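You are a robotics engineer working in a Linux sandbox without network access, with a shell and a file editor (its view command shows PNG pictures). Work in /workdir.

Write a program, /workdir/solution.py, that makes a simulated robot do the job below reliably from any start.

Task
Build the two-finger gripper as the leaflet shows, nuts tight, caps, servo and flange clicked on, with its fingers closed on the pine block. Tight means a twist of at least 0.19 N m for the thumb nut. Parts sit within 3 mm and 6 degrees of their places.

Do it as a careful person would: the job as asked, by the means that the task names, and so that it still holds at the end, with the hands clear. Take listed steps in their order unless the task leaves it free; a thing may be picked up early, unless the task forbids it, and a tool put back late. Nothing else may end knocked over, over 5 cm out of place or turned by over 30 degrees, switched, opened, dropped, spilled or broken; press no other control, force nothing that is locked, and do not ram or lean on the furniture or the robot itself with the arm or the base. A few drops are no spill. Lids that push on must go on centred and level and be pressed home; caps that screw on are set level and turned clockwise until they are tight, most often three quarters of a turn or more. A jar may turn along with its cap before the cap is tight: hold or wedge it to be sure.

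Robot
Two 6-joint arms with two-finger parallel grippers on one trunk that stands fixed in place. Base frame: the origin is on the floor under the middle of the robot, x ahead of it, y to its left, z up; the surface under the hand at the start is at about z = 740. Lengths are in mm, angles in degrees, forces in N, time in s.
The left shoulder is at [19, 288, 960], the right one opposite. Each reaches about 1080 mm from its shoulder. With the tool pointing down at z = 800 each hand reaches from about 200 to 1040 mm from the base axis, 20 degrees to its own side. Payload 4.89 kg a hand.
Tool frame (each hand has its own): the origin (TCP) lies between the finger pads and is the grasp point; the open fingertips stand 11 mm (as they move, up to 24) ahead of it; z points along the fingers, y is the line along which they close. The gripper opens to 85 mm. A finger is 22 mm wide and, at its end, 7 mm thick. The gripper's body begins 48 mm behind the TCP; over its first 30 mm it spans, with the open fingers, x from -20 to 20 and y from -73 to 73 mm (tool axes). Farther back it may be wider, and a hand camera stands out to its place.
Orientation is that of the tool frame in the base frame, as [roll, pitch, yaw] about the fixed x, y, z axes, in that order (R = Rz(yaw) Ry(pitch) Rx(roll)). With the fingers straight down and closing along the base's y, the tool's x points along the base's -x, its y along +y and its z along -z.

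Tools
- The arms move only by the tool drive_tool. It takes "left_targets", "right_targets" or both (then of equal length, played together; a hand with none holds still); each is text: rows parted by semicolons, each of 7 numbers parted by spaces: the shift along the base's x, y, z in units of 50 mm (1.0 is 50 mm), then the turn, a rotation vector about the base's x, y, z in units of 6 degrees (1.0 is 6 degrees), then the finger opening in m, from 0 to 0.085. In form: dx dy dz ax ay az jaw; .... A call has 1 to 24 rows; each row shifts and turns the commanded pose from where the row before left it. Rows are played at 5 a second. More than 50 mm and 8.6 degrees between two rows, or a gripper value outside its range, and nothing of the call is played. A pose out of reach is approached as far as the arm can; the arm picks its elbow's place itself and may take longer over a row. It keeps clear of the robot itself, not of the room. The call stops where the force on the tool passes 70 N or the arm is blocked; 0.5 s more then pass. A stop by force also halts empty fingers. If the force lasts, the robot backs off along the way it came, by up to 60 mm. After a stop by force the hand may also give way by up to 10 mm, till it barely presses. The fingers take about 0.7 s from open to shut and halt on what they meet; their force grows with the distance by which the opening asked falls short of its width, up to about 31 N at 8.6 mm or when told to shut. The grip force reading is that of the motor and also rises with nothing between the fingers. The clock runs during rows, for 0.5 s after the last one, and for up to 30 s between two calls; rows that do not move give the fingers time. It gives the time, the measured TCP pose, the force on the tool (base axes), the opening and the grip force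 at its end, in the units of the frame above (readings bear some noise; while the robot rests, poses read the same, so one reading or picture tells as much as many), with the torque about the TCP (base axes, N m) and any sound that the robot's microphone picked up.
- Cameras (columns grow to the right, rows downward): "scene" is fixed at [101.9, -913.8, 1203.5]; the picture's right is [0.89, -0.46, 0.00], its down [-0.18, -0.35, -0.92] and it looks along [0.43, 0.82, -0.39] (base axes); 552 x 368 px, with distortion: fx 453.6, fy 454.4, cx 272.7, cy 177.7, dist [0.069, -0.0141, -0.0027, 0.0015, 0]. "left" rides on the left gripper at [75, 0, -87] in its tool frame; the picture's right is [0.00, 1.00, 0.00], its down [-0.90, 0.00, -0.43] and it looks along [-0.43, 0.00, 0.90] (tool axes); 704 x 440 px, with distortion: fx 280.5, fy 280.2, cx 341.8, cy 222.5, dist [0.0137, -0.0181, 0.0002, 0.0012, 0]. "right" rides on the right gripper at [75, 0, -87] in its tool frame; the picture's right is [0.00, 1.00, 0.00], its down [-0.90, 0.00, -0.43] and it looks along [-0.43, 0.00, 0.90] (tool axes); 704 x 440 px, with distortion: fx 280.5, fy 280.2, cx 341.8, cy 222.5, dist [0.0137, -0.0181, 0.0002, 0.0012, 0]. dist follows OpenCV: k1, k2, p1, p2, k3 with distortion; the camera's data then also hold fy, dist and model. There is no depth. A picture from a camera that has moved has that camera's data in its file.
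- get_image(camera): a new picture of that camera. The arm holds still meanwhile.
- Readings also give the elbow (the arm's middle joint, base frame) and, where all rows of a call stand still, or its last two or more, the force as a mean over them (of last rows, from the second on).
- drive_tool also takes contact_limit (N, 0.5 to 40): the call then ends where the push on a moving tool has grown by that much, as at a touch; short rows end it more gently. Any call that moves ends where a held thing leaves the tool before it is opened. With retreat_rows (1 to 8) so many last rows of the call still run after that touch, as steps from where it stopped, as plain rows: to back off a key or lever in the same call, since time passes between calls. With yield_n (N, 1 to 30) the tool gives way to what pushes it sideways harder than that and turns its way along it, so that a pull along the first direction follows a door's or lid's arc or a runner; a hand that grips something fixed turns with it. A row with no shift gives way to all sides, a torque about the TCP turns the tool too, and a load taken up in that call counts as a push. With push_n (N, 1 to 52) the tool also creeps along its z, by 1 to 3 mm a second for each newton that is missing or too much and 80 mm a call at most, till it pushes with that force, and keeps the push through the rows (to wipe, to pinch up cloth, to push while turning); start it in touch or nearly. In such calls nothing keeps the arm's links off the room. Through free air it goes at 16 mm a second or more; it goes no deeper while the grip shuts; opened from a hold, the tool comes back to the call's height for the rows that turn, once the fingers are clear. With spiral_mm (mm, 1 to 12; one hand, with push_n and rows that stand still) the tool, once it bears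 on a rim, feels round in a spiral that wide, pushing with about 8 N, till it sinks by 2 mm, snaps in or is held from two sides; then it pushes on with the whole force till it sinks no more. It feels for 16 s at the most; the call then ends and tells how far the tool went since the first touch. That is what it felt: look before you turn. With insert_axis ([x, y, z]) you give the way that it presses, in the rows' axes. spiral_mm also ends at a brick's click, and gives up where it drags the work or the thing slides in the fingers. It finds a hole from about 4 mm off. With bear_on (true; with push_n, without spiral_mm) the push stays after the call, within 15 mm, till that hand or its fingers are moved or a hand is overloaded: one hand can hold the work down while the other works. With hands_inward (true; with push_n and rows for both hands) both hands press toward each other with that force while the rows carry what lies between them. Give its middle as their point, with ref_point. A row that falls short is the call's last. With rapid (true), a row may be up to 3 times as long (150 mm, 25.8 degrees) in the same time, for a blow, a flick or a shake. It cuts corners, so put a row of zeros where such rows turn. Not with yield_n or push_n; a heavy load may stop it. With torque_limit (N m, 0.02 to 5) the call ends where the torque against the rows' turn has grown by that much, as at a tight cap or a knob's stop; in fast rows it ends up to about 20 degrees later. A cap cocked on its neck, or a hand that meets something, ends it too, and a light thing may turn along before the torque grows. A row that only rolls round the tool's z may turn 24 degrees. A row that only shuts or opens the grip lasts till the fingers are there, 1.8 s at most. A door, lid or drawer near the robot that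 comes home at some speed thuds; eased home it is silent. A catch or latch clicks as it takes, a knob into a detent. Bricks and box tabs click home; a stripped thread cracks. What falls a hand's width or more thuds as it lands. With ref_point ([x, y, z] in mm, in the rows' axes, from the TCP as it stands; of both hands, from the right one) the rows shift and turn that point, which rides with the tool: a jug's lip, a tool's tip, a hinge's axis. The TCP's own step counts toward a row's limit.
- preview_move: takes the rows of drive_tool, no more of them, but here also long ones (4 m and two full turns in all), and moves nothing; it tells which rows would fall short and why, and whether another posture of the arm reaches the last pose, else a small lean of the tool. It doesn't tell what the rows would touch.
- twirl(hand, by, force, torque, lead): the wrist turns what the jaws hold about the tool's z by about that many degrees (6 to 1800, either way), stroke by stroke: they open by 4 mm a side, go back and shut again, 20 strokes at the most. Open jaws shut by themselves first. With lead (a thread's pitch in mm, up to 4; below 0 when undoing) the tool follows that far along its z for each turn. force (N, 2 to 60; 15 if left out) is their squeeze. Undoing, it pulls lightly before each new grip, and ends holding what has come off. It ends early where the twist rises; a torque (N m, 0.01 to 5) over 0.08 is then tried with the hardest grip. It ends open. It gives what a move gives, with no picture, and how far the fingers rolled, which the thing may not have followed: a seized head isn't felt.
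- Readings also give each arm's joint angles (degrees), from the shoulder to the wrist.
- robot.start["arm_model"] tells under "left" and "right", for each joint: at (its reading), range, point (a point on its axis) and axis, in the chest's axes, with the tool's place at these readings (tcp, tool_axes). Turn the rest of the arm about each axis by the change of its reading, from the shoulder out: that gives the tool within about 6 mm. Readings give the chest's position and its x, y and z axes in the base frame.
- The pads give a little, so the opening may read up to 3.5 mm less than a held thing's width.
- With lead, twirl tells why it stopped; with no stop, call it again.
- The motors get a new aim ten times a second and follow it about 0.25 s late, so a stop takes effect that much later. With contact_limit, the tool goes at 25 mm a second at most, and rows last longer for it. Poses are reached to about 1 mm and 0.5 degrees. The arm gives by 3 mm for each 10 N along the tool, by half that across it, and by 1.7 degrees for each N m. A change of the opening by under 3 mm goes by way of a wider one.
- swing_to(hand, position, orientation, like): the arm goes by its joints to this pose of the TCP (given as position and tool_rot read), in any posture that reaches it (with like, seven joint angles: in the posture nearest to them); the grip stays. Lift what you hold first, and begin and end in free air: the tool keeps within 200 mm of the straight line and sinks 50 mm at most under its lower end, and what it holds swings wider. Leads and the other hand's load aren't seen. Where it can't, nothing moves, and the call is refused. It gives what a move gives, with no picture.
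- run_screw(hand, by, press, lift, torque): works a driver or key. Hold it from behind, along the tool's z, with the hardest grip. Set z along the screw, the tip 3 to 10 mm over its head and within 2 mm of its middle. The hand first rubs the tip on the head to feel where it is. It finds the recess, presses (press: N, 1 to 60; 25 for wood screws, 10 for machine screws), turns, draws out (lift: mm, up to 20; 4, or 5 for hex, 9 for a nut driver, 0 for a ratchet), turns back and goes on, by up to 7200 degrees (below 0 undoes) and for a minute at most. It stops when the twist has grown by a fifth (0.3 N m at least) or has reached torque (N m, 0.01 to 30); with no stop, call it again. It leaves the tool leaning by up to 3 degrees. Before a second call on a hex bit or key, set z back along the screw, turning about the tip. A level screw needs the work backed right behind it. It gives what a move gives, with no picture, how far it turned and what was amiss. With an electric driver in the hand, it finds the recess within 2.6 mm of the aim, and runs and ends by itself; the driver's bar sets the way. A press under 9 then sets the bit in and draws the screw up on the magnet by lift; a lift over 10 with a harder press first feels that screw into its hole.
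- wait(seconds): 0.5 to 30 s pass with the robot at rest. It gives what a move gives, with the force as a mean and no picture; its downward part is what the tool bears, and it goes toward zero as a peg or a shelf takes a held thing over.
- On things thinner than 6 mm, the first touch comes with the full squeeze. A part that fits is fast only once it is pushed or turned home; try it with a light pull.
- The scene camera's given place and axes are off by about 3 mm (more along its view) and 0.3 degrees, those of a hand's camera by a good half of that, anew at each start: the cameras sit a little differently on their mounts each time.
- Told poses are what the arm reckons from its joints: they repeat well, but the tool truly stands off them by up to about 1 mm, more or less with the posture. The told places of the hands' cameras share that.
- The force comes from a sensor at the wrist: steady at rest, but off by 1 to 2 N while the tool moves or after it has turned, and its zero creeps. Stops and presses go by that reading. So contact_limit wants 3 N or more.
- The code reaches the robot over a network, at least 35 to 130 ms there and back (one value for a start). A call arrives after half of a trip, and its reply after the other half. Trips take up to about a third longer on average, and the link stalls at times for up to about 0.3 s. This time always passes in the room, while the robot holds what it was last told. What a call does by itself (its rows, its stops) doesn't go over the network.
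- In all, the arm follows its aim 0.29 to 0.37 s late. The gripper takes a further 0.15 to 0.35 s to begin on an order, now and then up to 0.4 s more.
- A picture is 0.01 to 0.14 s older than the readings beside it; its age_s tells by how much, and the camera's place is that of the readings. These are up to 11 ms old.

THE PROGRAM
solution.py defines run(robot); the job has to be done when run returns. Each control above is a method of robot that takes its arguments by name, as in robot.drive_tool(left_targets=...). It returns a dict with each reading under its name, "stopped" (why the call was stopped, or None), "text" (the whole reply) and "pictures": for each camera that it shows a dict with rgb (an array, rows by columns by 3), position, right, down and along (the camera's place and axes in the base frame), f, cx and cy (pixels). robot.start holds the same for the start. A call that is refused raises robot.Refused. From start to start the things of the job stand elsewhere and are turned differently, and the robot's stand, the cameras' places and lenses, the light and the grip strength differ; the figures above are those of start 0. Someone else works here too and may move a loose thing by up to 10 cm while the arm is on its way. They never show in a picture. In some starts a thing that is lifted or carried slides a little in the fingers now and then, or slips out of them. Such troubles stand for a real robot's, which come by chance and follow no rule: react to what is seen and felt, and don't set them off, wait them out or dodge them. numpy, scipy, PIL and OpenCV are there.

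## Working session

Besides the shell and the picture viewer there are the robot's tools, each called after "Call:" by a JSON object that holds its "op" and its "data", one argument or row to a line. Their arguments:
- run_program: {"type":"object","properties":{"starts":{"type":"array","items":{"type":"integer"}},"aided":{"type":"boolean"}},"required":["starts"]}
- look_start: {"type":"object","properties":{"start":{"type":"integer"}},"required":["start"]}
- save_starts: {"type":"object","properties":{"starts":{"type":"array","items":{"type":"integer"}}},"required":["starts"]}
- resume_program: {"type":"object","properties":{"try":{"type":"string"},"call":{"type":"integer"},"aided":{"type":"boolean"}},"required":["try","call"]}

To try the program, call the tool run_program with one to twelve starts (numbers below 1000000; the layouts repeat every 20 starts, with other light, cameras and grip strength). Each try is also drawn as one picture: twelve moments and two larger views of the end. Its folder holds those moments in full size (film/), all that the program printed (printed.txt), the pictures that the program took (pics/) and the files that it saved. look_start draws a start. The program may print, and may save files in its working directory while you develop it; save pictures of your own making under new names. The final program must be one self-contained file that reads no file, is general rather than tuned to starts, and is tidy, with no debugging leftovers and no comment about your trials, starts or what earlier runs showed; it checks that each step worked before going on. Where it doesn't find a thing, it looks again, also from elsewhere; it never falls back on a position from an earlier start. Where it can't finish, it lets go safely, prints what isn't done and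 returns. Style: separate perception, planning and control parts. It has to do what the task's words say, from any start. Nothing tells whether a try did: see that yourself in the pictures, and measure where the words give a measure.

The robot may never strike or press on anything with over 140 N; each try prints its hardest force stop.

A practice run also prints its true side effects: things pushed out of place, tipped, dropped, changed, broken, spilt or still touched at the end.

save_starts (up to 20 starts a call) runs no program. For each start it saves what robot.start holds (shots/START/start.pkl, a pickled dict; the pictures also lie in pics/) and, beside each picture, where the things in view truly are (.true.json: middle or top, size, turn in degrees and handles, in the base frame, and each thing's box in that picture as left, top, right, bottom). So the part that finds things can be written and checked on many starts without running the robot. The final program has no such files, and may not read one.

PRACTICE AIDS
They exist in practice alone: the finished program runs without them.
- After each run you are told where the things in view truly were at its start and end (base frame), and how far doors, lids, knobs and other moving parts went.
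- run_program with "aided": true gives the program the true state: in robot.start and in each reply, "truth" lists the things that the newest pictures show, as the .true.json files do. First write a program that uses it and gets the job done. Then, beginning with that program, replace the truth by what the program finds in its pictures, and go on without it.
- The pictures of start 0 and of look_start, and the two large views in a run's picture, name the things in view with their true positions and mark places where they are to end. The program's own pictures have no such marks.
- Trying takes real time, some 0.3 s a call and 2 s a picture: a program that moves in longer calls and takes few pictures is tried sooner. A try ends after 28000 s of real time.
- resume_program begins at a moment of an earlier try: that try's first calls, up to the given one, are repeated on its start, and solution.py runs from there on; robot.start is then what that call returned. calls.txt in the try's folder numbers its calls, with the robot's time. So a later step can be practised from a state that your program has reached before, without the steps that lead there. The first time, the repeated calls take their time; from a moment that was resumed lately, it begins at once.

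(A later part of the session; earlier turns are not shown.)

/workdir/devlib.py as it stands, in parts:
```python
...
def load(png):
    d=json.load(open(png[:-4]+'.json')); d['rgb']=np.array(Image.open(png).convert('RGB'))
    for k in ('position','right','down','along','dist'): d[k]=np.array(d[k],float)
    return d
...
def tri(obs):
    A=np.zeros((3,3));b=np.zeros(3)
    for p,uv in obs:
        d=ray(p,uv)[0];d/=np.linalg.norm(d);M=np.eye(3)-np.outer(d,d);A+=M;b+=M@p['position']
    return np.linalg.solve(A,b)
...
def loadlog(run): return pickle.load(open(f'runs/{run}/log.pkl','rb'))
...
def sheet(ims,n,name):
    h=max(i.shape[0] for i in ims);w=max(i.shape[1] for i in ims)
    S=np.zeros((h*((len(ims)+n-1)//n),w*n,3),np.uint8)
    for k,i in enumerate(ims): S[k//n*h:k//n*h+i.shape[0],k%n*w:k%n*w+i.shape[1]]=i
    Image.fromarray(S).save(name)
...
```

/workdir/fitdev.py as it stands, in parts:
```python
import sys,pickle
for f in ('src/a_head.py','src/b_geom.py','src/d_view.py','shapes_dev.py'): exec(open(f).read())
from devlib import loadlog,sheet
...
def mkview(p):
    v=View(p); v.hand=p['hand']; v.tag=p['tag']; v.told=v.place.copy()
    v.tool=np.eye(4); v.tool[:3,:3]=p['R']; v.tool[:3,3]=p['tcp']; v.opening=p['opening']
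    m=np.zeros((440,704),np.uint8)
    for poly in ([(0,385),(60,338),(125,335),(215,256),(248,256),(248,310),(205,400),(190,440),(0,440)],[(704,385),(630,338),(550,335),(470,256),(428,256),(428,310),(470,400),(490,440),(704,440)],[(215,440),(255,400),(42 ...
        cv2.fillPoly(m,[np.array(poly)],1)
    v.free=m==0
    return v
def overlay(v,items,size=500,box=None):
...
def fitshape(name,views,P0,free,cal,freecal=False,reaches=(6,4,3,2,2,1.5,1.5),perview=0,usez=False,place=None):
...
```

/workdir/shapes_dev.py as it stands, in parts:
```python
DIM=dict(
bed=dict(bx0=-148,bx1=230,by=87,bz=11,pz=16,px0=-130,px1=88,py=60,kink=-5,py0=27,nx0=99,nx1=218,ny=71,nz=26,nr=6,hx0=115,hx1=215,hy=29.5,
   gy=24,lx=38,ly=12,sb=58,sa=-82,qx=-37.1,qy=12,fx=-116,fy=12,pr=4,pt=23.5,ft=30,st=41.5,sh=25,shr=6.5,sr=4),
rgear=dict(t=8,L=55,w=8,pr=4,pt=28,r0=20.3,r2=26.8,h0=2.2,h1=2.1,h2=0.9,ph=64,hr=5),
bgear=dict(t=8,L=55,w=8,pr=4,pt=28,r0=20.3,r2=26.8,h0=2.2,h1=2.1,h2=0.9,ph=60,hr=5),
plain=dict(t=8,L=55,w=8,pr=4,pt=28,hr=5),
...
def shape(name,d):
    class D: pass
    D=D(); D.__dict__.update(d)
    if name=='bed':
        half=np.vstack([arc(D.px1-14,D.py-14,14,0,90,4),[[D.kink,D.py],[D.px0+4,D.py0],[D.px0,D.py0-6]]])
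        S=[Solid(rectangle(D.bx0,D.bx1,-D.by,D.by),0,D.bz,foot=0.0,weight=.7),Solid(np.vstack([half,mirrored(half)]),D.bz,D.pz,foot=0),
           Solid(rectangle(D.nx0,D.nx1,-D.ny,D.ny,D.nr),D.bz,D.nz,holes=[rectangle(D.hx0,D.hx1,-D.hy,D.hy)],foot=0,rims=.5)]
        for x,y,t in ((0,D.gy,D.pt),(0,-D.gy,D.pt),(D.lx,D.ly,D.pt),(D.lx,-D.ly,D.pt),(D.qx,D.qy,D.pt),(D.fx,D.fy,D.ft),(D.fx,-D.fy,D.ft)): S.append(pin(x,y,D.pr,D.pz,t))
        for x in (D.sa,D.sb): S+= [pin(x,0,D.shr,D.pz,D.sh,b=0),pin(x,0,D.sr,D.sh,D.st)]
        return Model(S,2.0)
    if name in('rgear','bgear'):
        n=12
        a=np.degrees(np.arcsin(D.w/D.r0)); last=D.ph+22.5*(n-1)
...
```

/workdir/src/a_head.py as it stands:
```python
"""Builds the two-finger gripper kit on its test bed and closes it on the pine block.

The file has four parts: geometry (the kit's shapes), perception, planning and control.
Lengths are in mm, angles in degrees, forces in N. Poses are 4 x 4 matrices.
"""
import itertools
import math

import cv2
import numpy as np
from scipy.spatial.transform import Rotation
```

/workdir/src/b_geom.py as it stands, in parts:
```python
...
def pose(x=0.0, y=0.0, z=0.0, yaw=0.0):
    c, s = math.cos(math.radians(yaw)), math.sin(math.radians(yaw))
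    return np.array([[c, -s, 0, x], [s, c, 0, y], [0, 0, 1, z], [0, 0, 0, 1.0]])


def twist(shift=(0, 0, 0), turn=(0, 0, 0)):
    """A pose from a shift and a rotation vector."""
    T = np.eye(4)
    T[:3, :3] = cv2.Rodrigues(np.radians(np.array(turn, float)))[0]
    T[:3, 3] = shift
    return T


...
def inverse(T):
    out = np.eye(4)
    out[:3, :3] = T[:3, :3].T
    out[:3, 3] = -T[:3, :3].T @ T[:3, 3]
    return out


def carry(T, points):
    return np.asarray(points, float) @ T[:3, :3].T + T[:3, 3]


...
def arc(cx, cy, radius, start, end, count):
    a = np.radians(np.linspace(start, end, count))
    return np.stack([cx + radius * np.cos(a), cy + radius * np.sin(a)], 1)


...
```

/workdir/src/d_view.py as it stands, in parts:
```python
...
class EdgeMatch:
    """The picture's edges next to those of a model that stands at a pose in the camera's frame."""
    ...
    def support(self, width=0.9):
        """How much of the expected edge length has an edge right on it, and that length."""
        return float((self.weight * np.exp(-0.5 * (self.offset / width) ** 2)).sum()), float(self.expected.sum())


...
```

View /workdir/tmp/a.png

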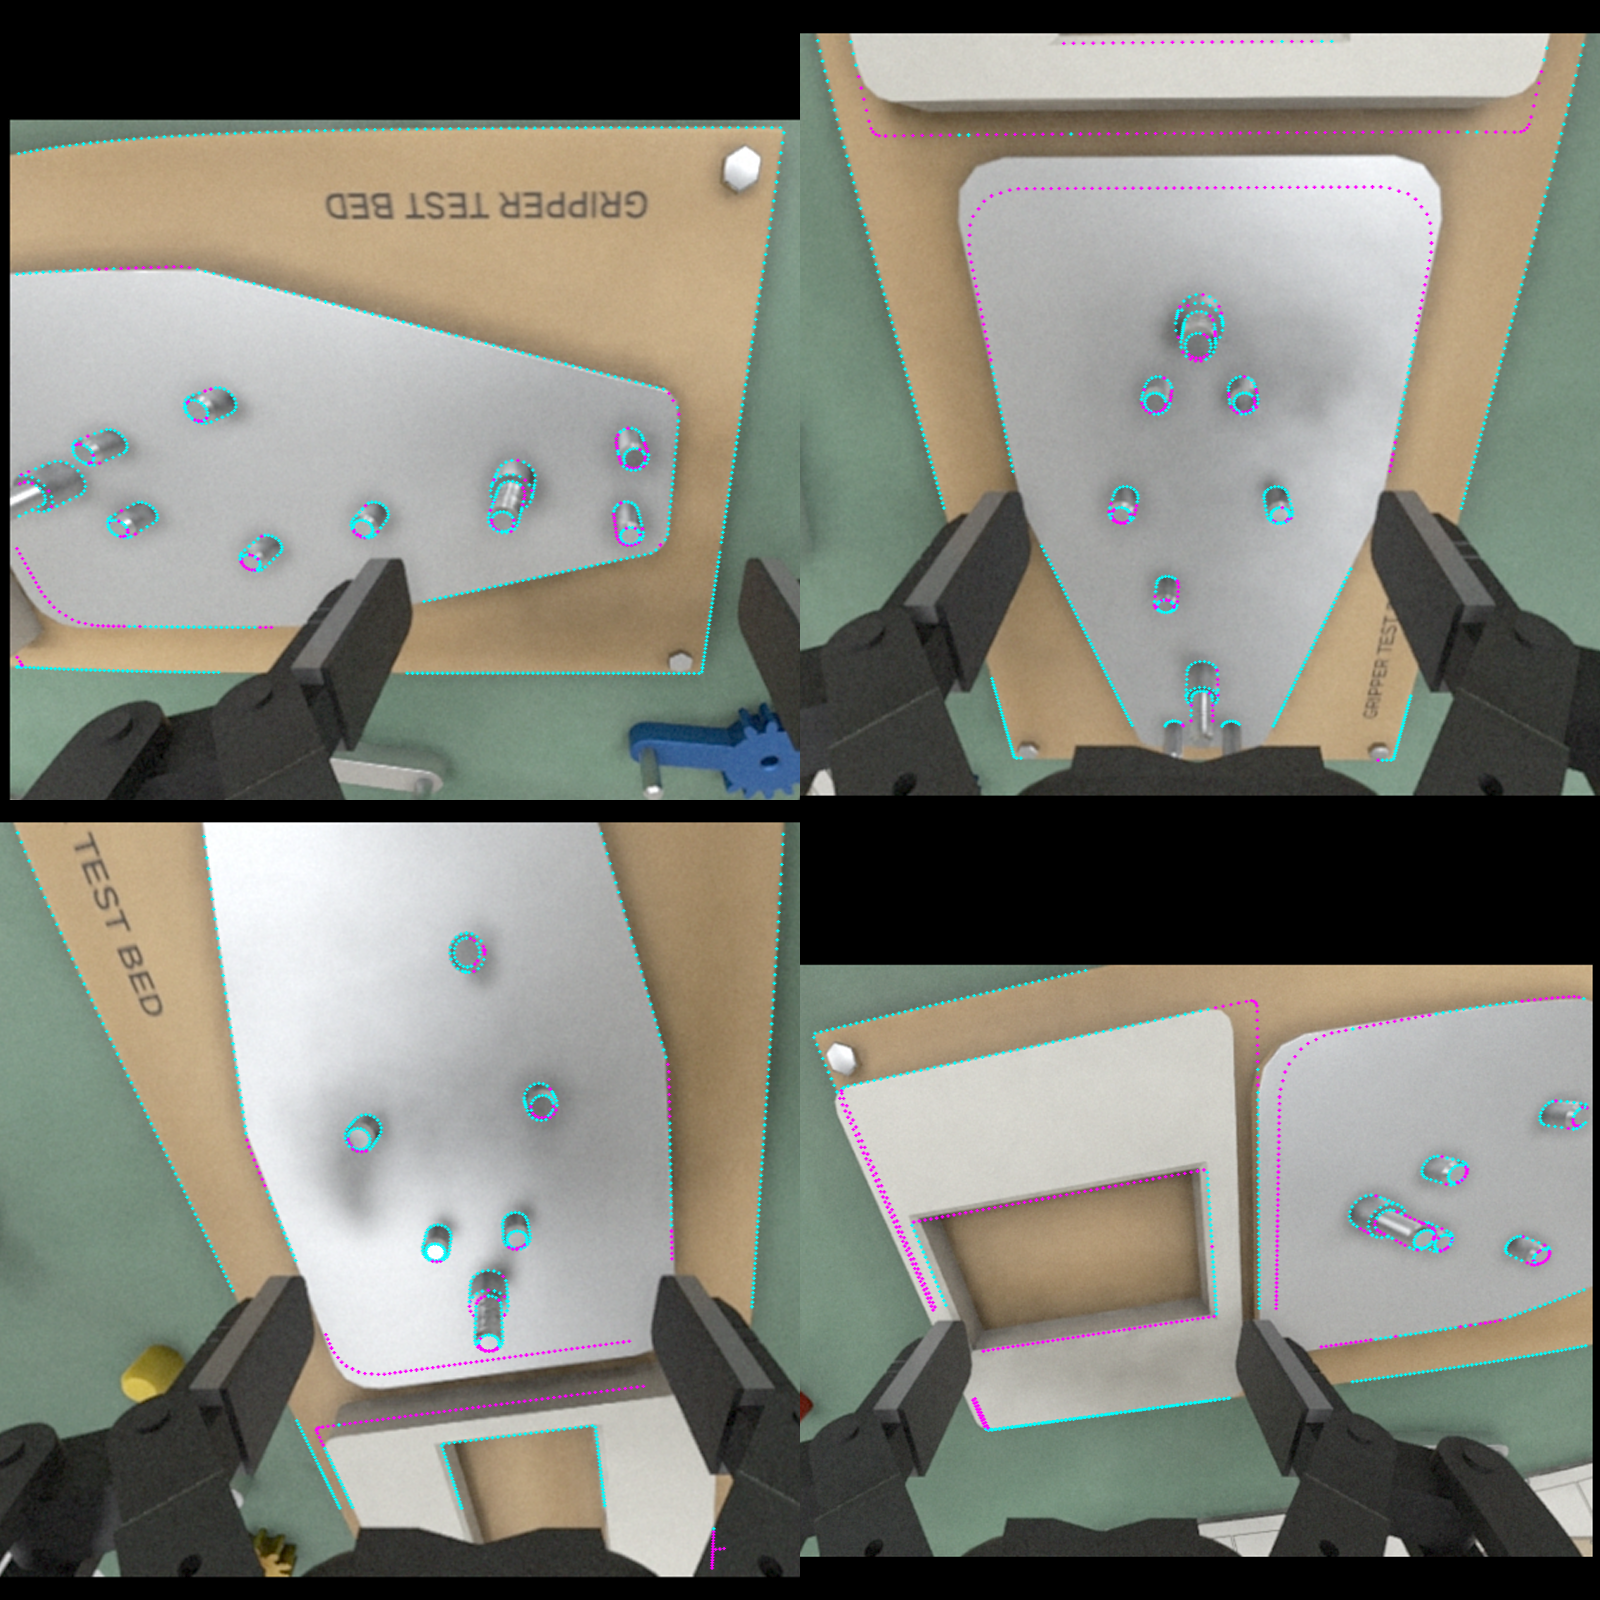

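```bash
cd /workdir; python3 - <<'E'
s=open('shapes_dev.py').read()
s=s.replace("bed=dict(bx0=-148,bx1=230,by=87,bz=11,pz=16,px0=-130,px1=88,py=60,kink=-5,py0=27,nx0=99,nx1=218,ny=71,nz=26,nr=6,hx0=115,hx1=215,hy=29.5,","bed=dict(bx0=-150,bx1=230,by=88,bz=10,pz=16.3,px0=-130,px1=96,py=58,py1=60,pc=14,kink=-6,py0=27,ch=5,nx0=107,nx1=223,ny=70,nz=26.8,nr=6,hx0=115.6,hx1=214.5,hy=29.5,")
s=s.replace("lx=38,ly=12,sb=58,sa=-82,qx=-37.1,qy=12,fx=-116,fy=12,pr=4,pt=23.5,ft=30,st=41.5,sh=25,shr=6.5","lx=37,ly=12,sb=58,sa=-82,qx=-37.1,qy=12,fx=-116,fy=12,pr=4,pt=26.2,ft=30.5,st=43.5,sh=27,shr=6")
s=s.replace("arc(D.px1-14,D.py-14,14,0,90,4),[[D.kink,D.py],[D.px0+4,D.py0],[D.px0,D.py0-6]]","arc(D.px1-D.pc,D.py1-D.pc,D.pc,0,90,4),[[D.kink,D.py],[D.px0+D.ch,D.py0+1],[D.px0+1.5,D.py0-1.5],[D.px0,D.py0-6]]")
s=s.replace("hx=38","hx=37")
open('shapes_dev.py','w').write(s)
E
cat > t1.py <<'E'
from fitdev import *
L=[mkview(p) for p in loadlog('004_start0')]
V=L[:15]
free=[k for k in DIM['bed'] if k not in('bz',)]
P,cal,it=fitshape('bed',V,(496.1,90,740.4,-90.0),free,np.array([1,1.3,0.6,.15,-.06,.13]),True,usez=True,reaches=(4,3,3,2,2))
P,cal,it=fitshape('bed',V,P,free,cal,True,usez=True,reaches=(2,1.5,1.5),perview=.3)
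sheet([overlay(*it[i],size=700) for i in (2,7,14,11)],2,'tmp/a.png')
def go(name,tag,P0,cal,usez=False,fix=()):
    V=[v for v in L if v.tag==tag]
    P,_,it=fitshape(name,V,P0,[],cal,reaches=(8,6,4,3))
    P,_,it=fitshape(name,V,P,[k for k in DIM[name] if k not in fix],cal,reaches=(4,3,3,2,2,1.5),perview=.3,usez=usez)
    return it
def org(c,yaw,dx,dy=0): return tuple(carry(pose(*c,0,yaw),[dx,dy,0])[:2])+(740.3,yaw)
its=[]
its+=go('bgear','bgear',org((634,258),-97,-18.5),cal)[:3]
its+=go('plain','plain',org((332,-60),-9,-27.5),cal)[1:4]
its+=go('bfinger','bfinger',org((379,376),-88,-54.5,6),cal)[1:4]
its+=go('cover','cover',org((626,419),-154,12),cal)[:3]
its+=go('pinion','pinion',org((352,-118),160,0),cal)[:3]
its+=go('pad','pad',org((444,510),-44,0),cal)[1:4]
its+=go('cap','cap',org((361,192),0,0),cal)[1:3]
sheet([overlay(*i,size=340) for i in its],5,'tmp/b.png')
pickle.dump((DIM,cal),open('tmp/dim.pkl','wb'))
from devlib import tri
R=loadlog('004_start0')
E
time python3 t1.py
```

```text
bed pose [496.13  89.92 739.36 -90.01] cal [ 1.08  1.03  1.44  0.18 -0.06  0.12] rms 0.303 support [0.83 0.73 0.76 0.83 0.82 0.82 0.74 0.79 0.74 0.83 0.78 0.77 0.79 0.84 0.86]
    {'bx0': -150.0, 'bx1': 229.99, 'by': 87.9, 'pz': 16.44, 'px0': -129.99, 'px1': 96.09, 'py': 57.95, 'py1': 59.97, 'pc': 13.91, 'kink': -5.02, 'py0': 26.01, 'ch': 4.32, 'nx0': 106.11, 'nx1': 222.2, 'ny': 70.04, 'nz': 26.77, 'nr': 6.21, 'hx0': 115.72, 'hx1': 213.94, 'hy': 27.99, 'gy': 24.01, 'lx': 37.08, 'ly': 12.02, 'sb': 58.14, 'sa': -82.17, 'qx': -37.17, 'qy': 12.02, 'fx': -116.17, 'fy': 11.98, 'pr': 3.88, 'pt': 26.33, 'ft': 30.6, 'st': 43.6, 'sh': 27.25, 'shr': 5.98, 'sr': 3.87}
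bed pose [496.15  89.91 740.28 -90.02] cal [ 1.08  1.31  0.7   0.15 -0.07  0.13] rms 0.211 support [0.85 0.78 0.8  0.85 0.82 0.83 0.77 0.8  0.79 0.84 0.83 0.78 0.83 0.85 0.87]
    {'bx0': -150.0, 'bx1': 230.11, 'by': 87.83, 'pz': 16.37, 'px0': -130.03, 'px1': 96.04, 'py': 57.95, 'py1': 59.94, 'pc': 13.94, 'kink': -4.94, 'py0': 25.98, 'ch': 4.19, 'nx0': 106.11, 'nx1': 222.25, 'ny': 70.02, 'nz': 26.67, 'nr': 6.19, 'hx0': 115.61, 'hx1': 213.99, 'hy': 28.03, 'gy': 24.03, 'lx': 37.06, 'ly': 12.0, 'sb': 58.07, 'sa': -82.17, 'qx': -37.17, 'qy': 12.0, 'fx': -116.22, 'fy': 12.0, 'pr': 3.9, 'pt': 26.28, 'ft': 30.6, 'st': 43.54, 'sh': 27.18, 'shr': 5.97, 'sr': 3.88}
[[-0.02 -0.12 -0.07  0.05  0.09  0.07  0.15  0.04 -0.03 -0.09 -0.02  0.01  0.02 -0.1   0.  ]
 [ 0.04 -0.05 -0.02  0.08 -0.09 -0.03 -0.01 -0.06  0.19 -0.03  0.15  0.09 -0.2  -0.06  0.01]
 [ 0.24  0.02 -0.02 -0.05 -0.02  0.08  0.17  0.02 -0.29 -0.08  0.17 -0.13  0.07 -0.1  -0.1 ]]
bgear pose [637.37 276.45 740.3  -96.8 ] cal [ 1.08  1.31  0.7   0.15 -0.07  0.13] rms 0.814 support [0.59 0.48 0.39 0.39]
    {}
bgear pose [637.25 276.32 740.3  -96.72] cal [ 1.08  1.31  0.7   0.15 -0.07  0.13] rms 0.244 support [0.79 0.79 0.73 0.78]
    {'t': 9.79, 'L': 55.2, 'w': 7.95, 'pr': 3.98, 'pt': 28.62, 'r0': 20.49, 'r2': 26.58, 'h0': 2.5, 'h1': 2.46, 'h2': 1.06, 'ph': 60.05, 'hr': 5.04}
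[[ 0.04 -0.17  0.1   0.02]
 [ 0.03 -0.1   0.39 -0.32]
 [-0.13 -0.07 -0.15 -0.02]]
plain pose [305.79 -56.5  740.3   -8.4 ] cal [ 1.08  1.31  0.7   0.15 -0.07  0.13] rms 0.919 support [0.36 0.48 0.26 0.29 0.42 0.64]
    {}
plain pose [306.01 -56.08 740.3   -8.82] cal [ 1.08  1.31  0.7   0.15 -0.07  0.13] rms 0.212 support [0.76 0.78 0.77 0.77 0.76 0.85]
    {'t': 9.89, 'L': 54.97, 'w': 8.01, 'pr': 3.87, 'pt': 28.74, 'hr': 4.06}
[[ 0.04 -0.03 -0.23  0.06  0.12  0.05]
 [ 0.17  0.06 -0.12 -0.09 -0.03  0.01]
 [ 0.15 -0.14 -0.1  -0.04 -0.02 -0.13]]
bfinger pose [383.56 431.32 740.3  -86.88] cal [ 1.08  1.31  0.7   0.15 -0.07  0.13] rms 0.952 support [0.35 0.31 0.31 0.29 0.38 0.33]
    {}
bfinger pose [384.38 430.93 740.3  -88.02] cal [ 1.08  1.31  0.7   0.15 -0.07  0.13] rms 0.23 support [0.71 0.79 0.76 0.79 0.81 0.86]
    {'t': 9.81, 'r': 9.38, 'hx': 37.14, 'hy': 12.01, 'tx': 111.73, 'ty': 13.48, 'tr': 5.9, 'b0': 83.46, 'b1': 114.22, 'by': 13.46, 'bw': 3.46, 'bt': 31.78, 'hr': 4.97}
[[ 0.23 -0.24 -0.16 -0.12  0.02  0.26]
 [ 0.16  0.07 -0.32 -0.21  0.32 -0.02]
 [ 0.06 -0.26  0.01 -0.22 -0.18  0.01]]
cover pose [ 617.66  413.64  740.3  -153.59] cal [ 1.08  1.31  0.7   0.15 -0.07  0.13] rms 0.778 support [0.34 0.25 0.27 0.38]
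    {}
cover pose [ 616.87  413.72  740.3  -153.68] cal [ 1.08  1.31  0.7   0.15 -0.07  0.13] rms 0.341 support [0.57 0.43 0.47 0.45]
    {'t': 7.92, 'x0': -94.07, 'x1': 69.9, 'w': 26.9, 'c': 11.75, 'sa': -81.47, 'sb': 57.47, 'hr': 4.47, 'qx': -36.72, 'qy': 11.79, 'qr': 5.71, 'dx': -15.1, 'dy': 12.15, 'dr': 3.0, 'dt': 14.73}
[[-0.03 -0.03 -0.06  0.12]
 [-0.14  0.05  0.05  0.04]
 [-0.25  0.21 -0.08  0.07]]
pinion pose [ 352.94 -118.66  740.3   159.88] cal [ 1.08  1.31  0.7   0.15 -0.07  0.13] rms 0.947 support [0.33 0.24 0.24 0.25 0.3  0.29]
    {}
pinion pose [ 353.07 -118.51  740.3   160.41] cal [ 1.08  1.31  0.7   0.15 -0.07  0.13] rms 0.351 support [0.44 0.38 0.41 0.43 0.46 0.46]
    {'t': 10.75, 'pr': 4.87, 'pt': 25.86, 'r0': 11.16, 'r2': 16.72, 'h0': 1.49, 'h1': 2.27, 'h2': 2.54}
[[-0.05  0.13 -0.12 -0.01  0.09 -0.03]
 [-0.05 -0.07  0.14 -0.03  0.06 -0.04]
 [ 0.02  0.05  0.   -0.   -0.07  0.01]]
pad pose [444.51 509.96 740.3  -44.16] cal [ 1.08  1.31  0.7   0.15 -0.07  0.13] rms 0.479 support [0.57 0.52 0.76 0.7  0.79 0.8 ]
    {}
pad pose [444.52 510.01 740.3  -44.34] cal [ 1.08  1.31  0.7   0.15 -0.07  0.13] rms 0.222 support [0.64 0.77 0.82 0.83 0.85 0.84]
    {'x': 20.98, 'y': 9.89, 't': 23.9, 'c': 2.94, 'hx': 16.22, 'hy': 4.27}
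[[ 0.06 -0.46 -0.02  0.38 -0.03  0.07]
 [ 0.02 -0.13  0.03 -0.15  0.16  0.08]
 [-0.08 -0.15  0.08 -0.1  -0.11 -0.12]]
cap pose [362.44 192.26 740.3   -7.37] cal [ 1.08  1.31  0.7   0.15 -0.07  0.13] rms 0.495 support [0.7  0.74 0.66 0.7 ]
    {}
cap pose [362.45 192.29 740.3  -10.91] cal [ 1.08  1.31  0.7   0.15 -0.07  0.13] rms 0.239 support [0.81 0.76 0.72 0.76]
    {'r': 8.0, 't': 15.49, 'b': 1.93}
[[ 0.04  0.02 -0.2   0.14]
 [-0.06  0.06 -0.14  0.14]
 [ 0.03 -0.04 -0.11 -0.07]]
real	0m10.115s
user	0m12.985s
sys	0m0.511s
```

View /workdir/tmp/a.png

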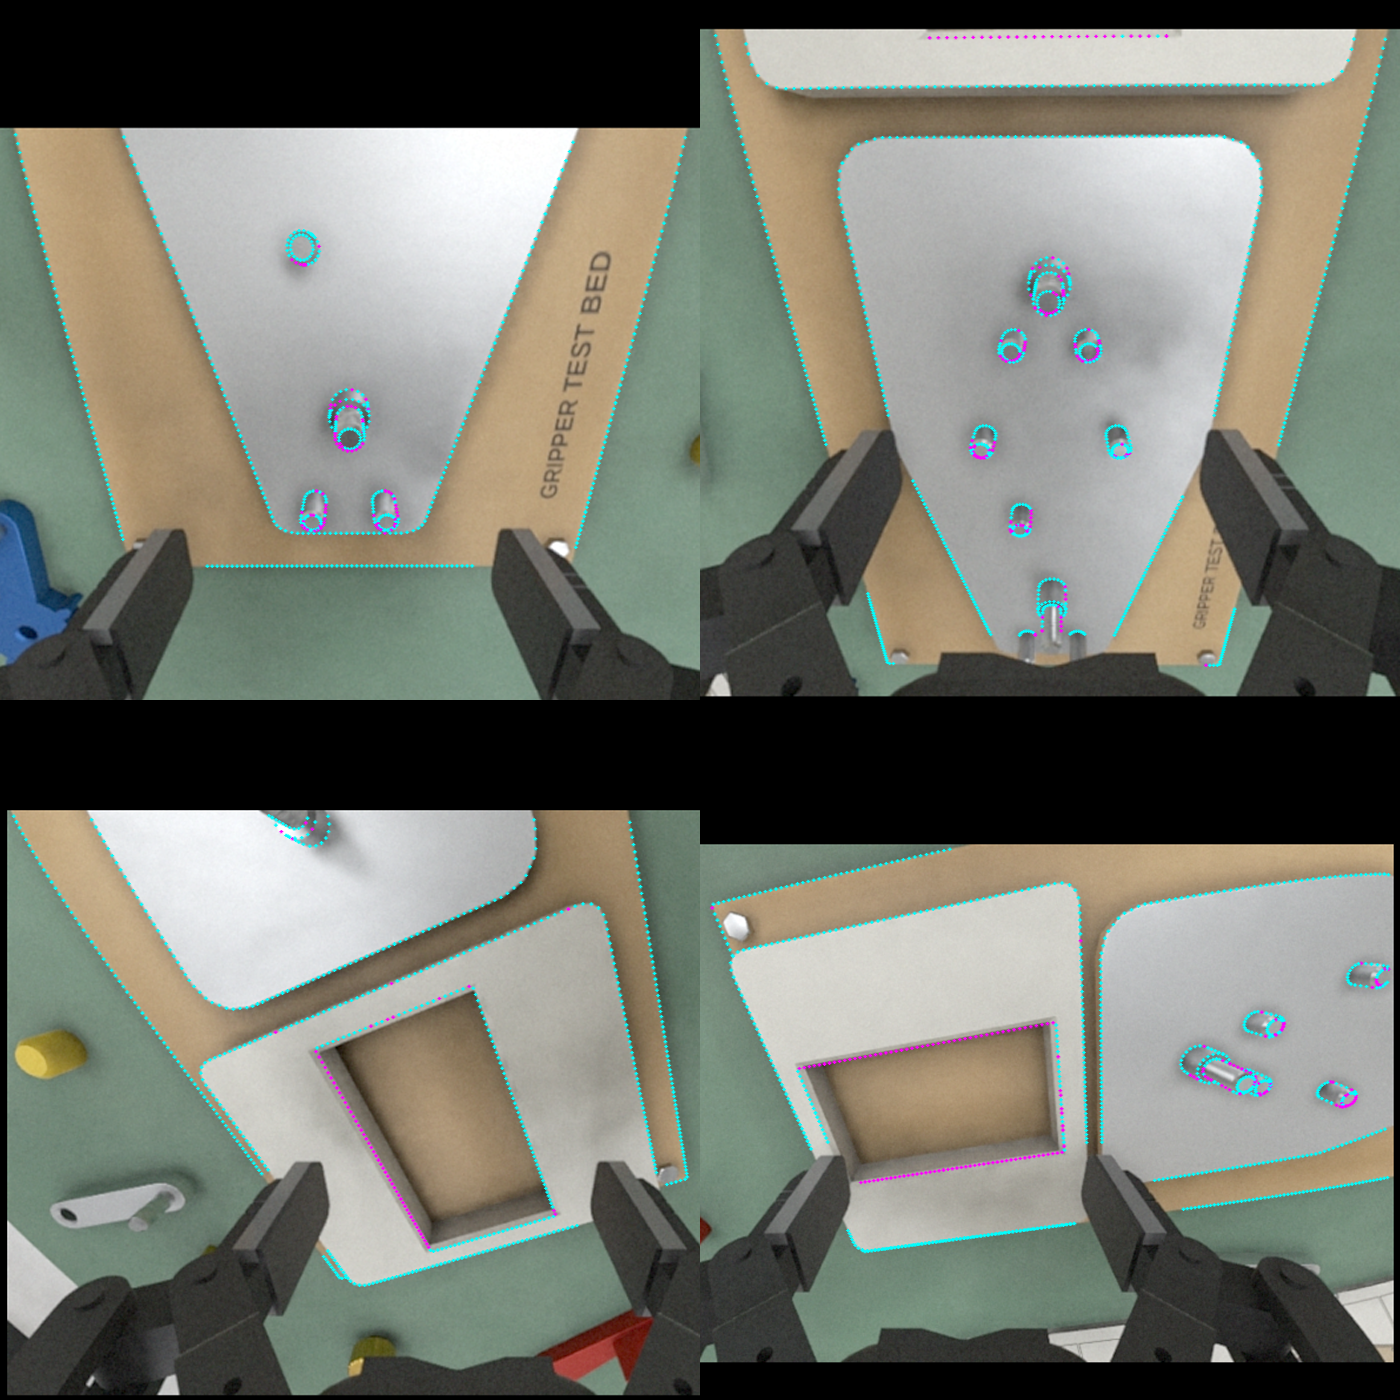

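View /workdir/tmp/b.png

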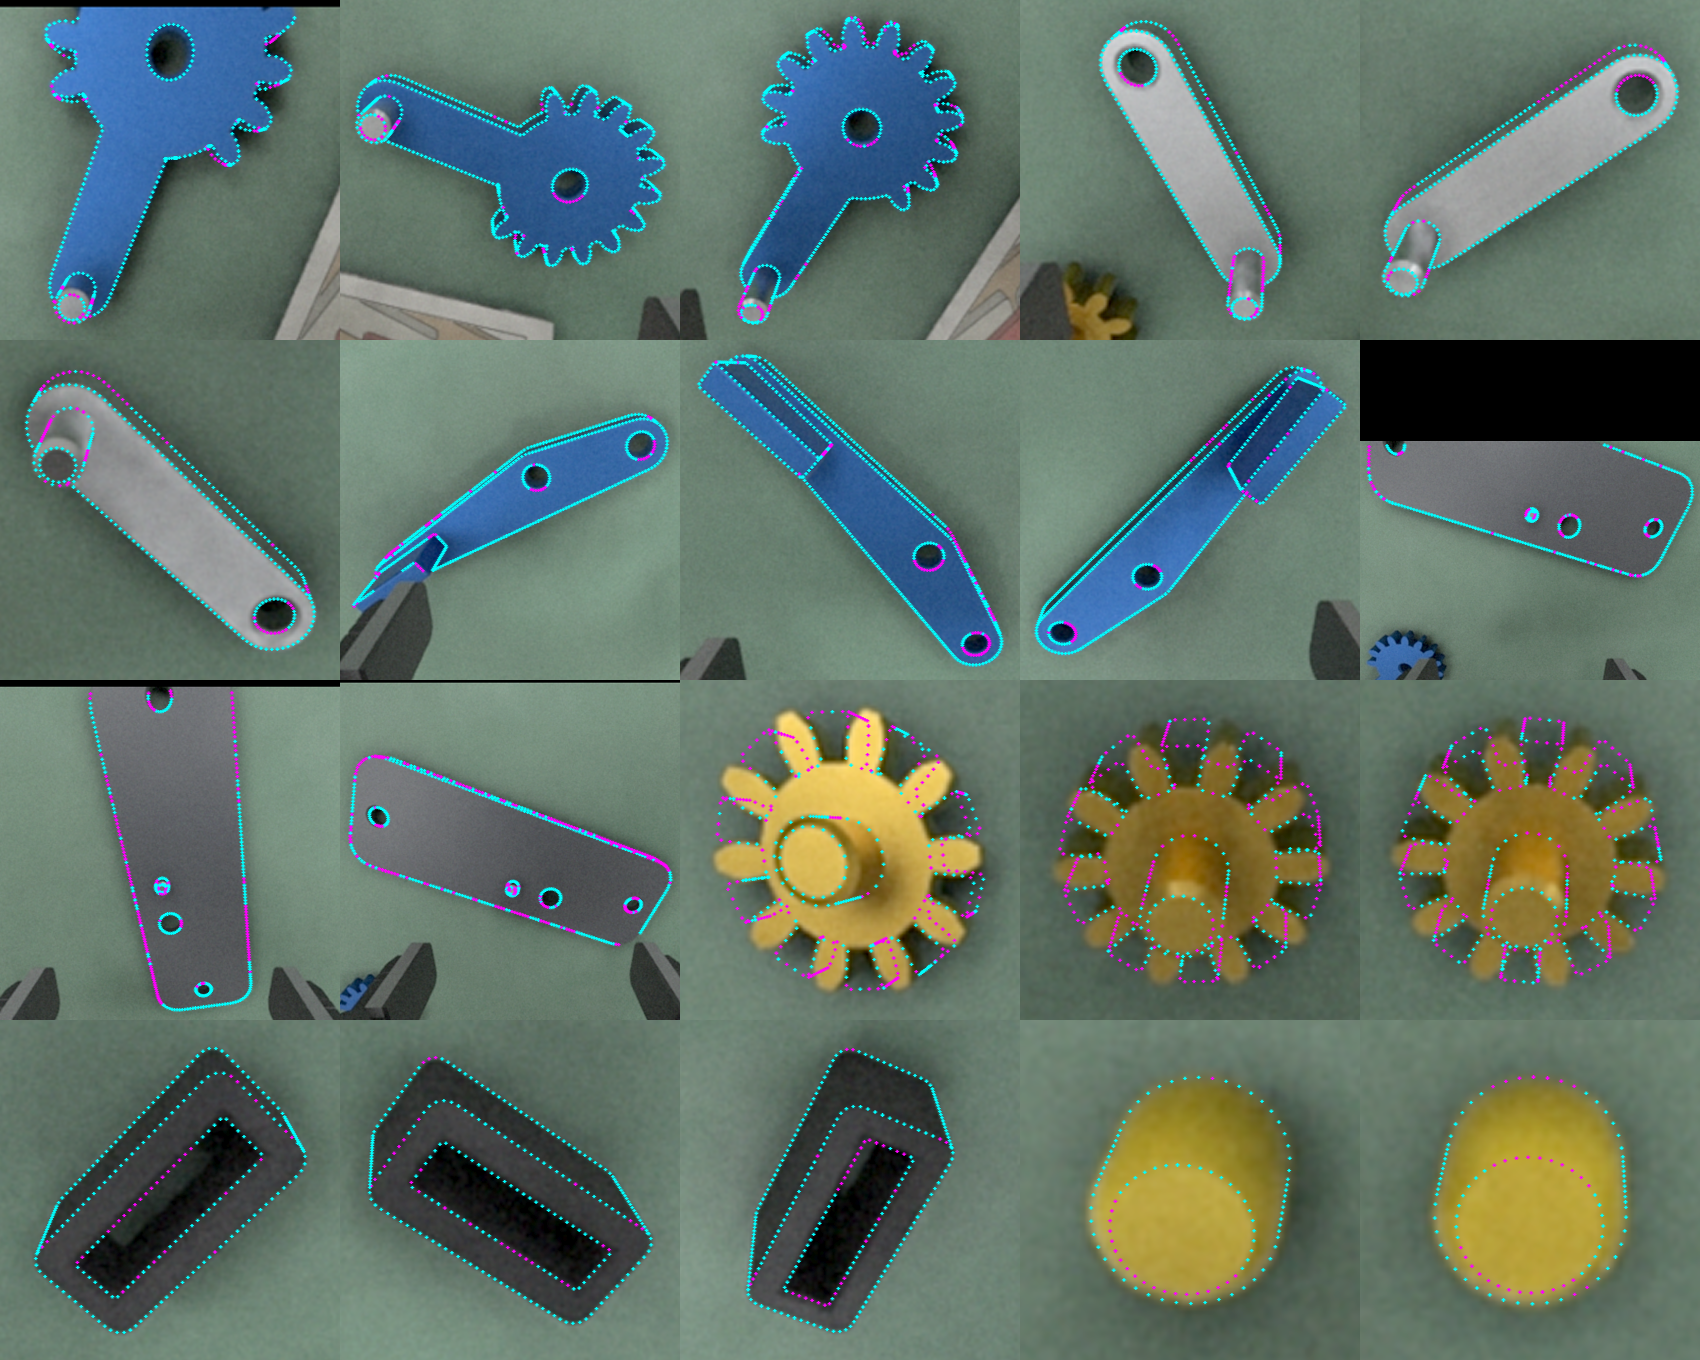

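```bash
cd /workdir; cat > t2.py <<'E'
from fitdev import *
from devlib import tri
R=loadlog('004_start0'); L=[mkview(p) for p in R]
D0,cal=pickle.load(open('tmp/dim.pkl','rb'))
for k in ('bed','bgear','plain','bfinger','pad','cap'): DIM[k].update(D0[k])
DIM['rgear'].update(DIM['bgear']); DIM['rgear']['ph']=64; DIM['rfinger'].update(DIM['bfinger']); DIM['pinion']['t']=10; DIM['cover']['t']=6
def go(name,tag,P0,cal,usez=False,fix=(),freecal=False,pre=(8,6,4,3),sel=None):
    V=[v for v in L if v.tag==tag]
    if sel: V=[L[i] for i in sel]
    P,cal,it=fitshape(name,V,P0,[],cal,reaches=pre,freecal=freecal)
    P,cal,it=fitshape(name,V,P,[k for k in DIM[name] if k not in fix],cal,reaches=(4,3,3,2,2,1.5),perview=.3,usez=usez,freecal=freecal)
    return it,cal
def org(c,yaw,dx,dy=0): return tuple(carry(pose(*c,0,yaw),[dx,dy,0])[:2])+(740.3,yaw)
its=[]
its+=go('cover','cover',(616.87,413.72,740.3,-153.7),cal,pre=(2,))[0]
its+=go('pinion','pinion',(353.07,-118.51,740.3,178),cal,pre=(3,2))[0][:3]
it,calr=go('rgear','rgear',org((599,-393),5,-18.5),np.zeros(6),freecal=True,fix=('t',)); its+=it[:3]
its+=go('rfinger','rfinger',org((505,-260),20,-54.5,-6),calr)[0][:2]
its+=go('nut','nut',org((392,-207),0,0),calr)[0][:2]
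its+=go('block','block',org((453,-404),-92,0),calr)[0][2:3]
def T(n,*a):
    r=tri([(R[i],uv) for i,uv in a]); print(n,r); return r
h1=T('hole1',(70,(296,201)),(71,(428,252)),(72,(318,298))); h2=T('hole2',(70,(294,242)),(71,(471,258)),(72,(321,327)))
c=(h1+h2)/2; yaw=np.degrees(np.arctan2(*(h2-h1)[1::-1]))+90
DIM['flange']['t']=c[2]-740
its+=go('flange','flange',(c[0],c[1],740.3,yaw),calr)[0][:6]
def disc(p):
    g=p['rgb'].min(2); m=(g>110).astype(np.uint8); n,l,s,c=cv2.connectedComponentsWithStats(m)
    k=[i for i in range(1,n) if 300<s[i,4]<2500]; return min((c[i] for i in k),key=lambda q:np.hypot(q[0]-340,q[1]-220))
d=T('disc',*[(i,disc(R[i])) for i in range(15,21)]); DIM['servo']['t']=d[2]-740.3
V=[v for v in L if v.tag=='servo']; M=shape('servo',DIM['servo'])
sc=[(sum(EdgeMatch(v,M,inverse(v.told@twist(cal[:3],cal[3:]))@pose(d[0],d[1],740.3,y),3).support(2)[0] for v in V),y) for y in range(0,360,5)]
its+=go('servo','servo',(d[0],d[1],740.3,max(sc)[1]),cal,fix=('z0','z1'))[0][:4]
sheet([overlay(*i,size=330) for i in its],5,'tmp/b.png')
pickle.dump((DIM,cal,calr),open('tmp/dim2.pkl','wb'))
E
time python3 t2.py | grep -v '^ *\[.*\]$'
```

```text
cover pose [ 617.16  413.66  740.3  -153.64] cal [ 1.08  1.31  0.7   0.15 -0.07  0.13] rms 0.549 support [0.42 0.33 0.28 0.38]
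    {}
cover pose [ 616.87  413.72  740.3  -153.68] cal [ 1.08  1.31  0.7   0.15 -0.07  0.13] rms 0.34 support [0.57 0.43 0.47 0.45]
    {'t': 7.94, 'x0': -94.05, 'x1': 69.9, 'w': 26.9, 'c': 11.74, 'sa': -81.47, 'sb': 57.47, 'hr': 4.47, 'qx': -36.76, 'qy': 11.72, 'qr': 5.68, 'dx': -15.09, 'dy': 12.14, 'dr': 3.01, 'dt': 14.76}
pinion pose [ 353.02 -118.52  740.3   178.37] cal [ 1.08  1.31  0.7   0.15 -0.07  0.13] rms 0.53 support [0.7  0.64 0.59 0.59 0.59 0.63]
    {}
pinion pose [ 353.04 -118.51  740.3   178.36] cal [ 1.08  1.31  0.7   0.15 -0.07  0.13] rms 0.276 support [0.81 0.74 0.74 0.73 0.81 0.78]
    {'t': 10.23, 'pr': 4.88, 'pt': 25.37, 'r0': 11.37, 'r2': 17.41, 'h0': 2.08, 'h1': 2.39, 'h2': 1.05}
rgear pose [ 580.15 -393.5   740.3     5.16] cal [ 2.4   0.02 -1.79  0.12  0.04 -0.13] rms 0.357 support [0.79 0.78 0.82 0.81 0.83]
    {}
rgear pose [ 580.21 -393.47  740.3     5.22] cal [ 2.43 -0.04 -1.26  0.1   0.02 -0.06] rms 0.237 support [0.81 0.8  0.83 0.84 0.84]
    {'L': 54.89, 'w': 7.93, 'pr': 4.03, 'pt': 28.2, 'r0': 20.37, 'r2': 26.42, 'h0': 2.52, 'h1': 2.4, 'h2': 1.08, 'ph': 63.74, 'hr': 4.97}
rfinger pose [ 455.08 -283.01  740.3    19.92] cal [ 2.43 -0.04 -1.26  0.1   0.02 -0.06] rms 0.452 support [0.79 0.73 0.73 0.77]
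    {}
rfinger pose [ 455.23 -283.02  740.3    19.53] cal [ 2.43 -0.04 -1.26  0.1   0.02 -0.06] rms 0.239 support [0.81 0.79 0.82 0.86]
    {'t': 8.98, 'r': 9.5, 'hx': 37.0, 'hy': 12.28, 'tx': 111.23, 'ty': 14.15, 'tr': 5.96, 'b0': 83.11, 'b1': 113.85, 'by': 14.27, 'bw': 3.57, 'bt': 30.88, 'hr': 4.07}
nut pose [ 391.85 -204.99  740.3   -16.22] cal [ 2.43 -0.04 -1.26  0.1   0.02 -0.06] rms 0.812 support [0.29 0.48 0.55 0.57]
    {}
nut pose [ 391.87 -205.28  740.3   -15.46] cal [ 2.43 -0.04 -1.26  0.1   0.02 -0.06] rms 0.317 support [0.63 0.71 0.71 0.71]
    {'r': 12.84, 't': 16.59, 'hr': 4.35}
block pose [ 452.   -402.4   740.3   -92.01] cal [ 2.43 -0.04 -1.26  0.1   0.02 -0.06] rms 0.684 support [0.59 0.53 0.54 0.68]
    {}
block pose [ 451.98 -402.5   740.3   -92.02] cal [ 2.43 -0.04 -1.26  0.1   0.02 -0.06] rms 0.253 support [0.9  0.84 0.8  0.82]
    {'x': 46.36, 'y': 27.36, 't': 91.92}
hole1 [ 329.42 -295.05  763.09]
hole2 [ 332.82 -270.98  763.16]
flange pose [ 329.77 -282.13  740.3   173.42] cal [ 2.43 -0.04 -1.26  0.1   0.02 -0.06] rms 0.79 support [0.47 0.49 0.47 0.47 0.45 0.38]
    {}
flange pose [ 328.47 -283.    740.3   173.13] cal [ 2.43 -0.04 -1.26  0.1   0.02 -0.06] rms 0.278 support [0.74 0.7  0.77 0.71 0.71 0.61]
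    {'x0': -10.18, 'x1': 9.58, 'w': 22.09, 't': 24.96, 'r': 26.05, 'd': 7.57, 'cz': 25.39, 'hy': 12.1, 'hr': 4.22, 'br': 12.11, 'bd': 3.7}
disc [316.18 101.12 816.06]
servo pose [315.84 100.27 740.3  242.64] cal [ 1.08  1.31  0.7   0.15 -0.07  0.13] rms 0.875 support [0.1  0.07 0.13 0.08 0.11 0.15]
    {}
servo pose [315.5  100.17 740.3  243.36] cal [ 1.08  1.31  0.7   0.15 -0.07  0.13] rms 0.462 support [0.12 0.07 0.13 0.12 0.18 0.17]
    {'x0': -10.78, 'x1': 33.75, 'w': 12.71, 't': 75.66, 'c': 2.33, 'mr': 6.76}
real	0m5.302s
user	0m7.514s
sys	0m0.379s
```

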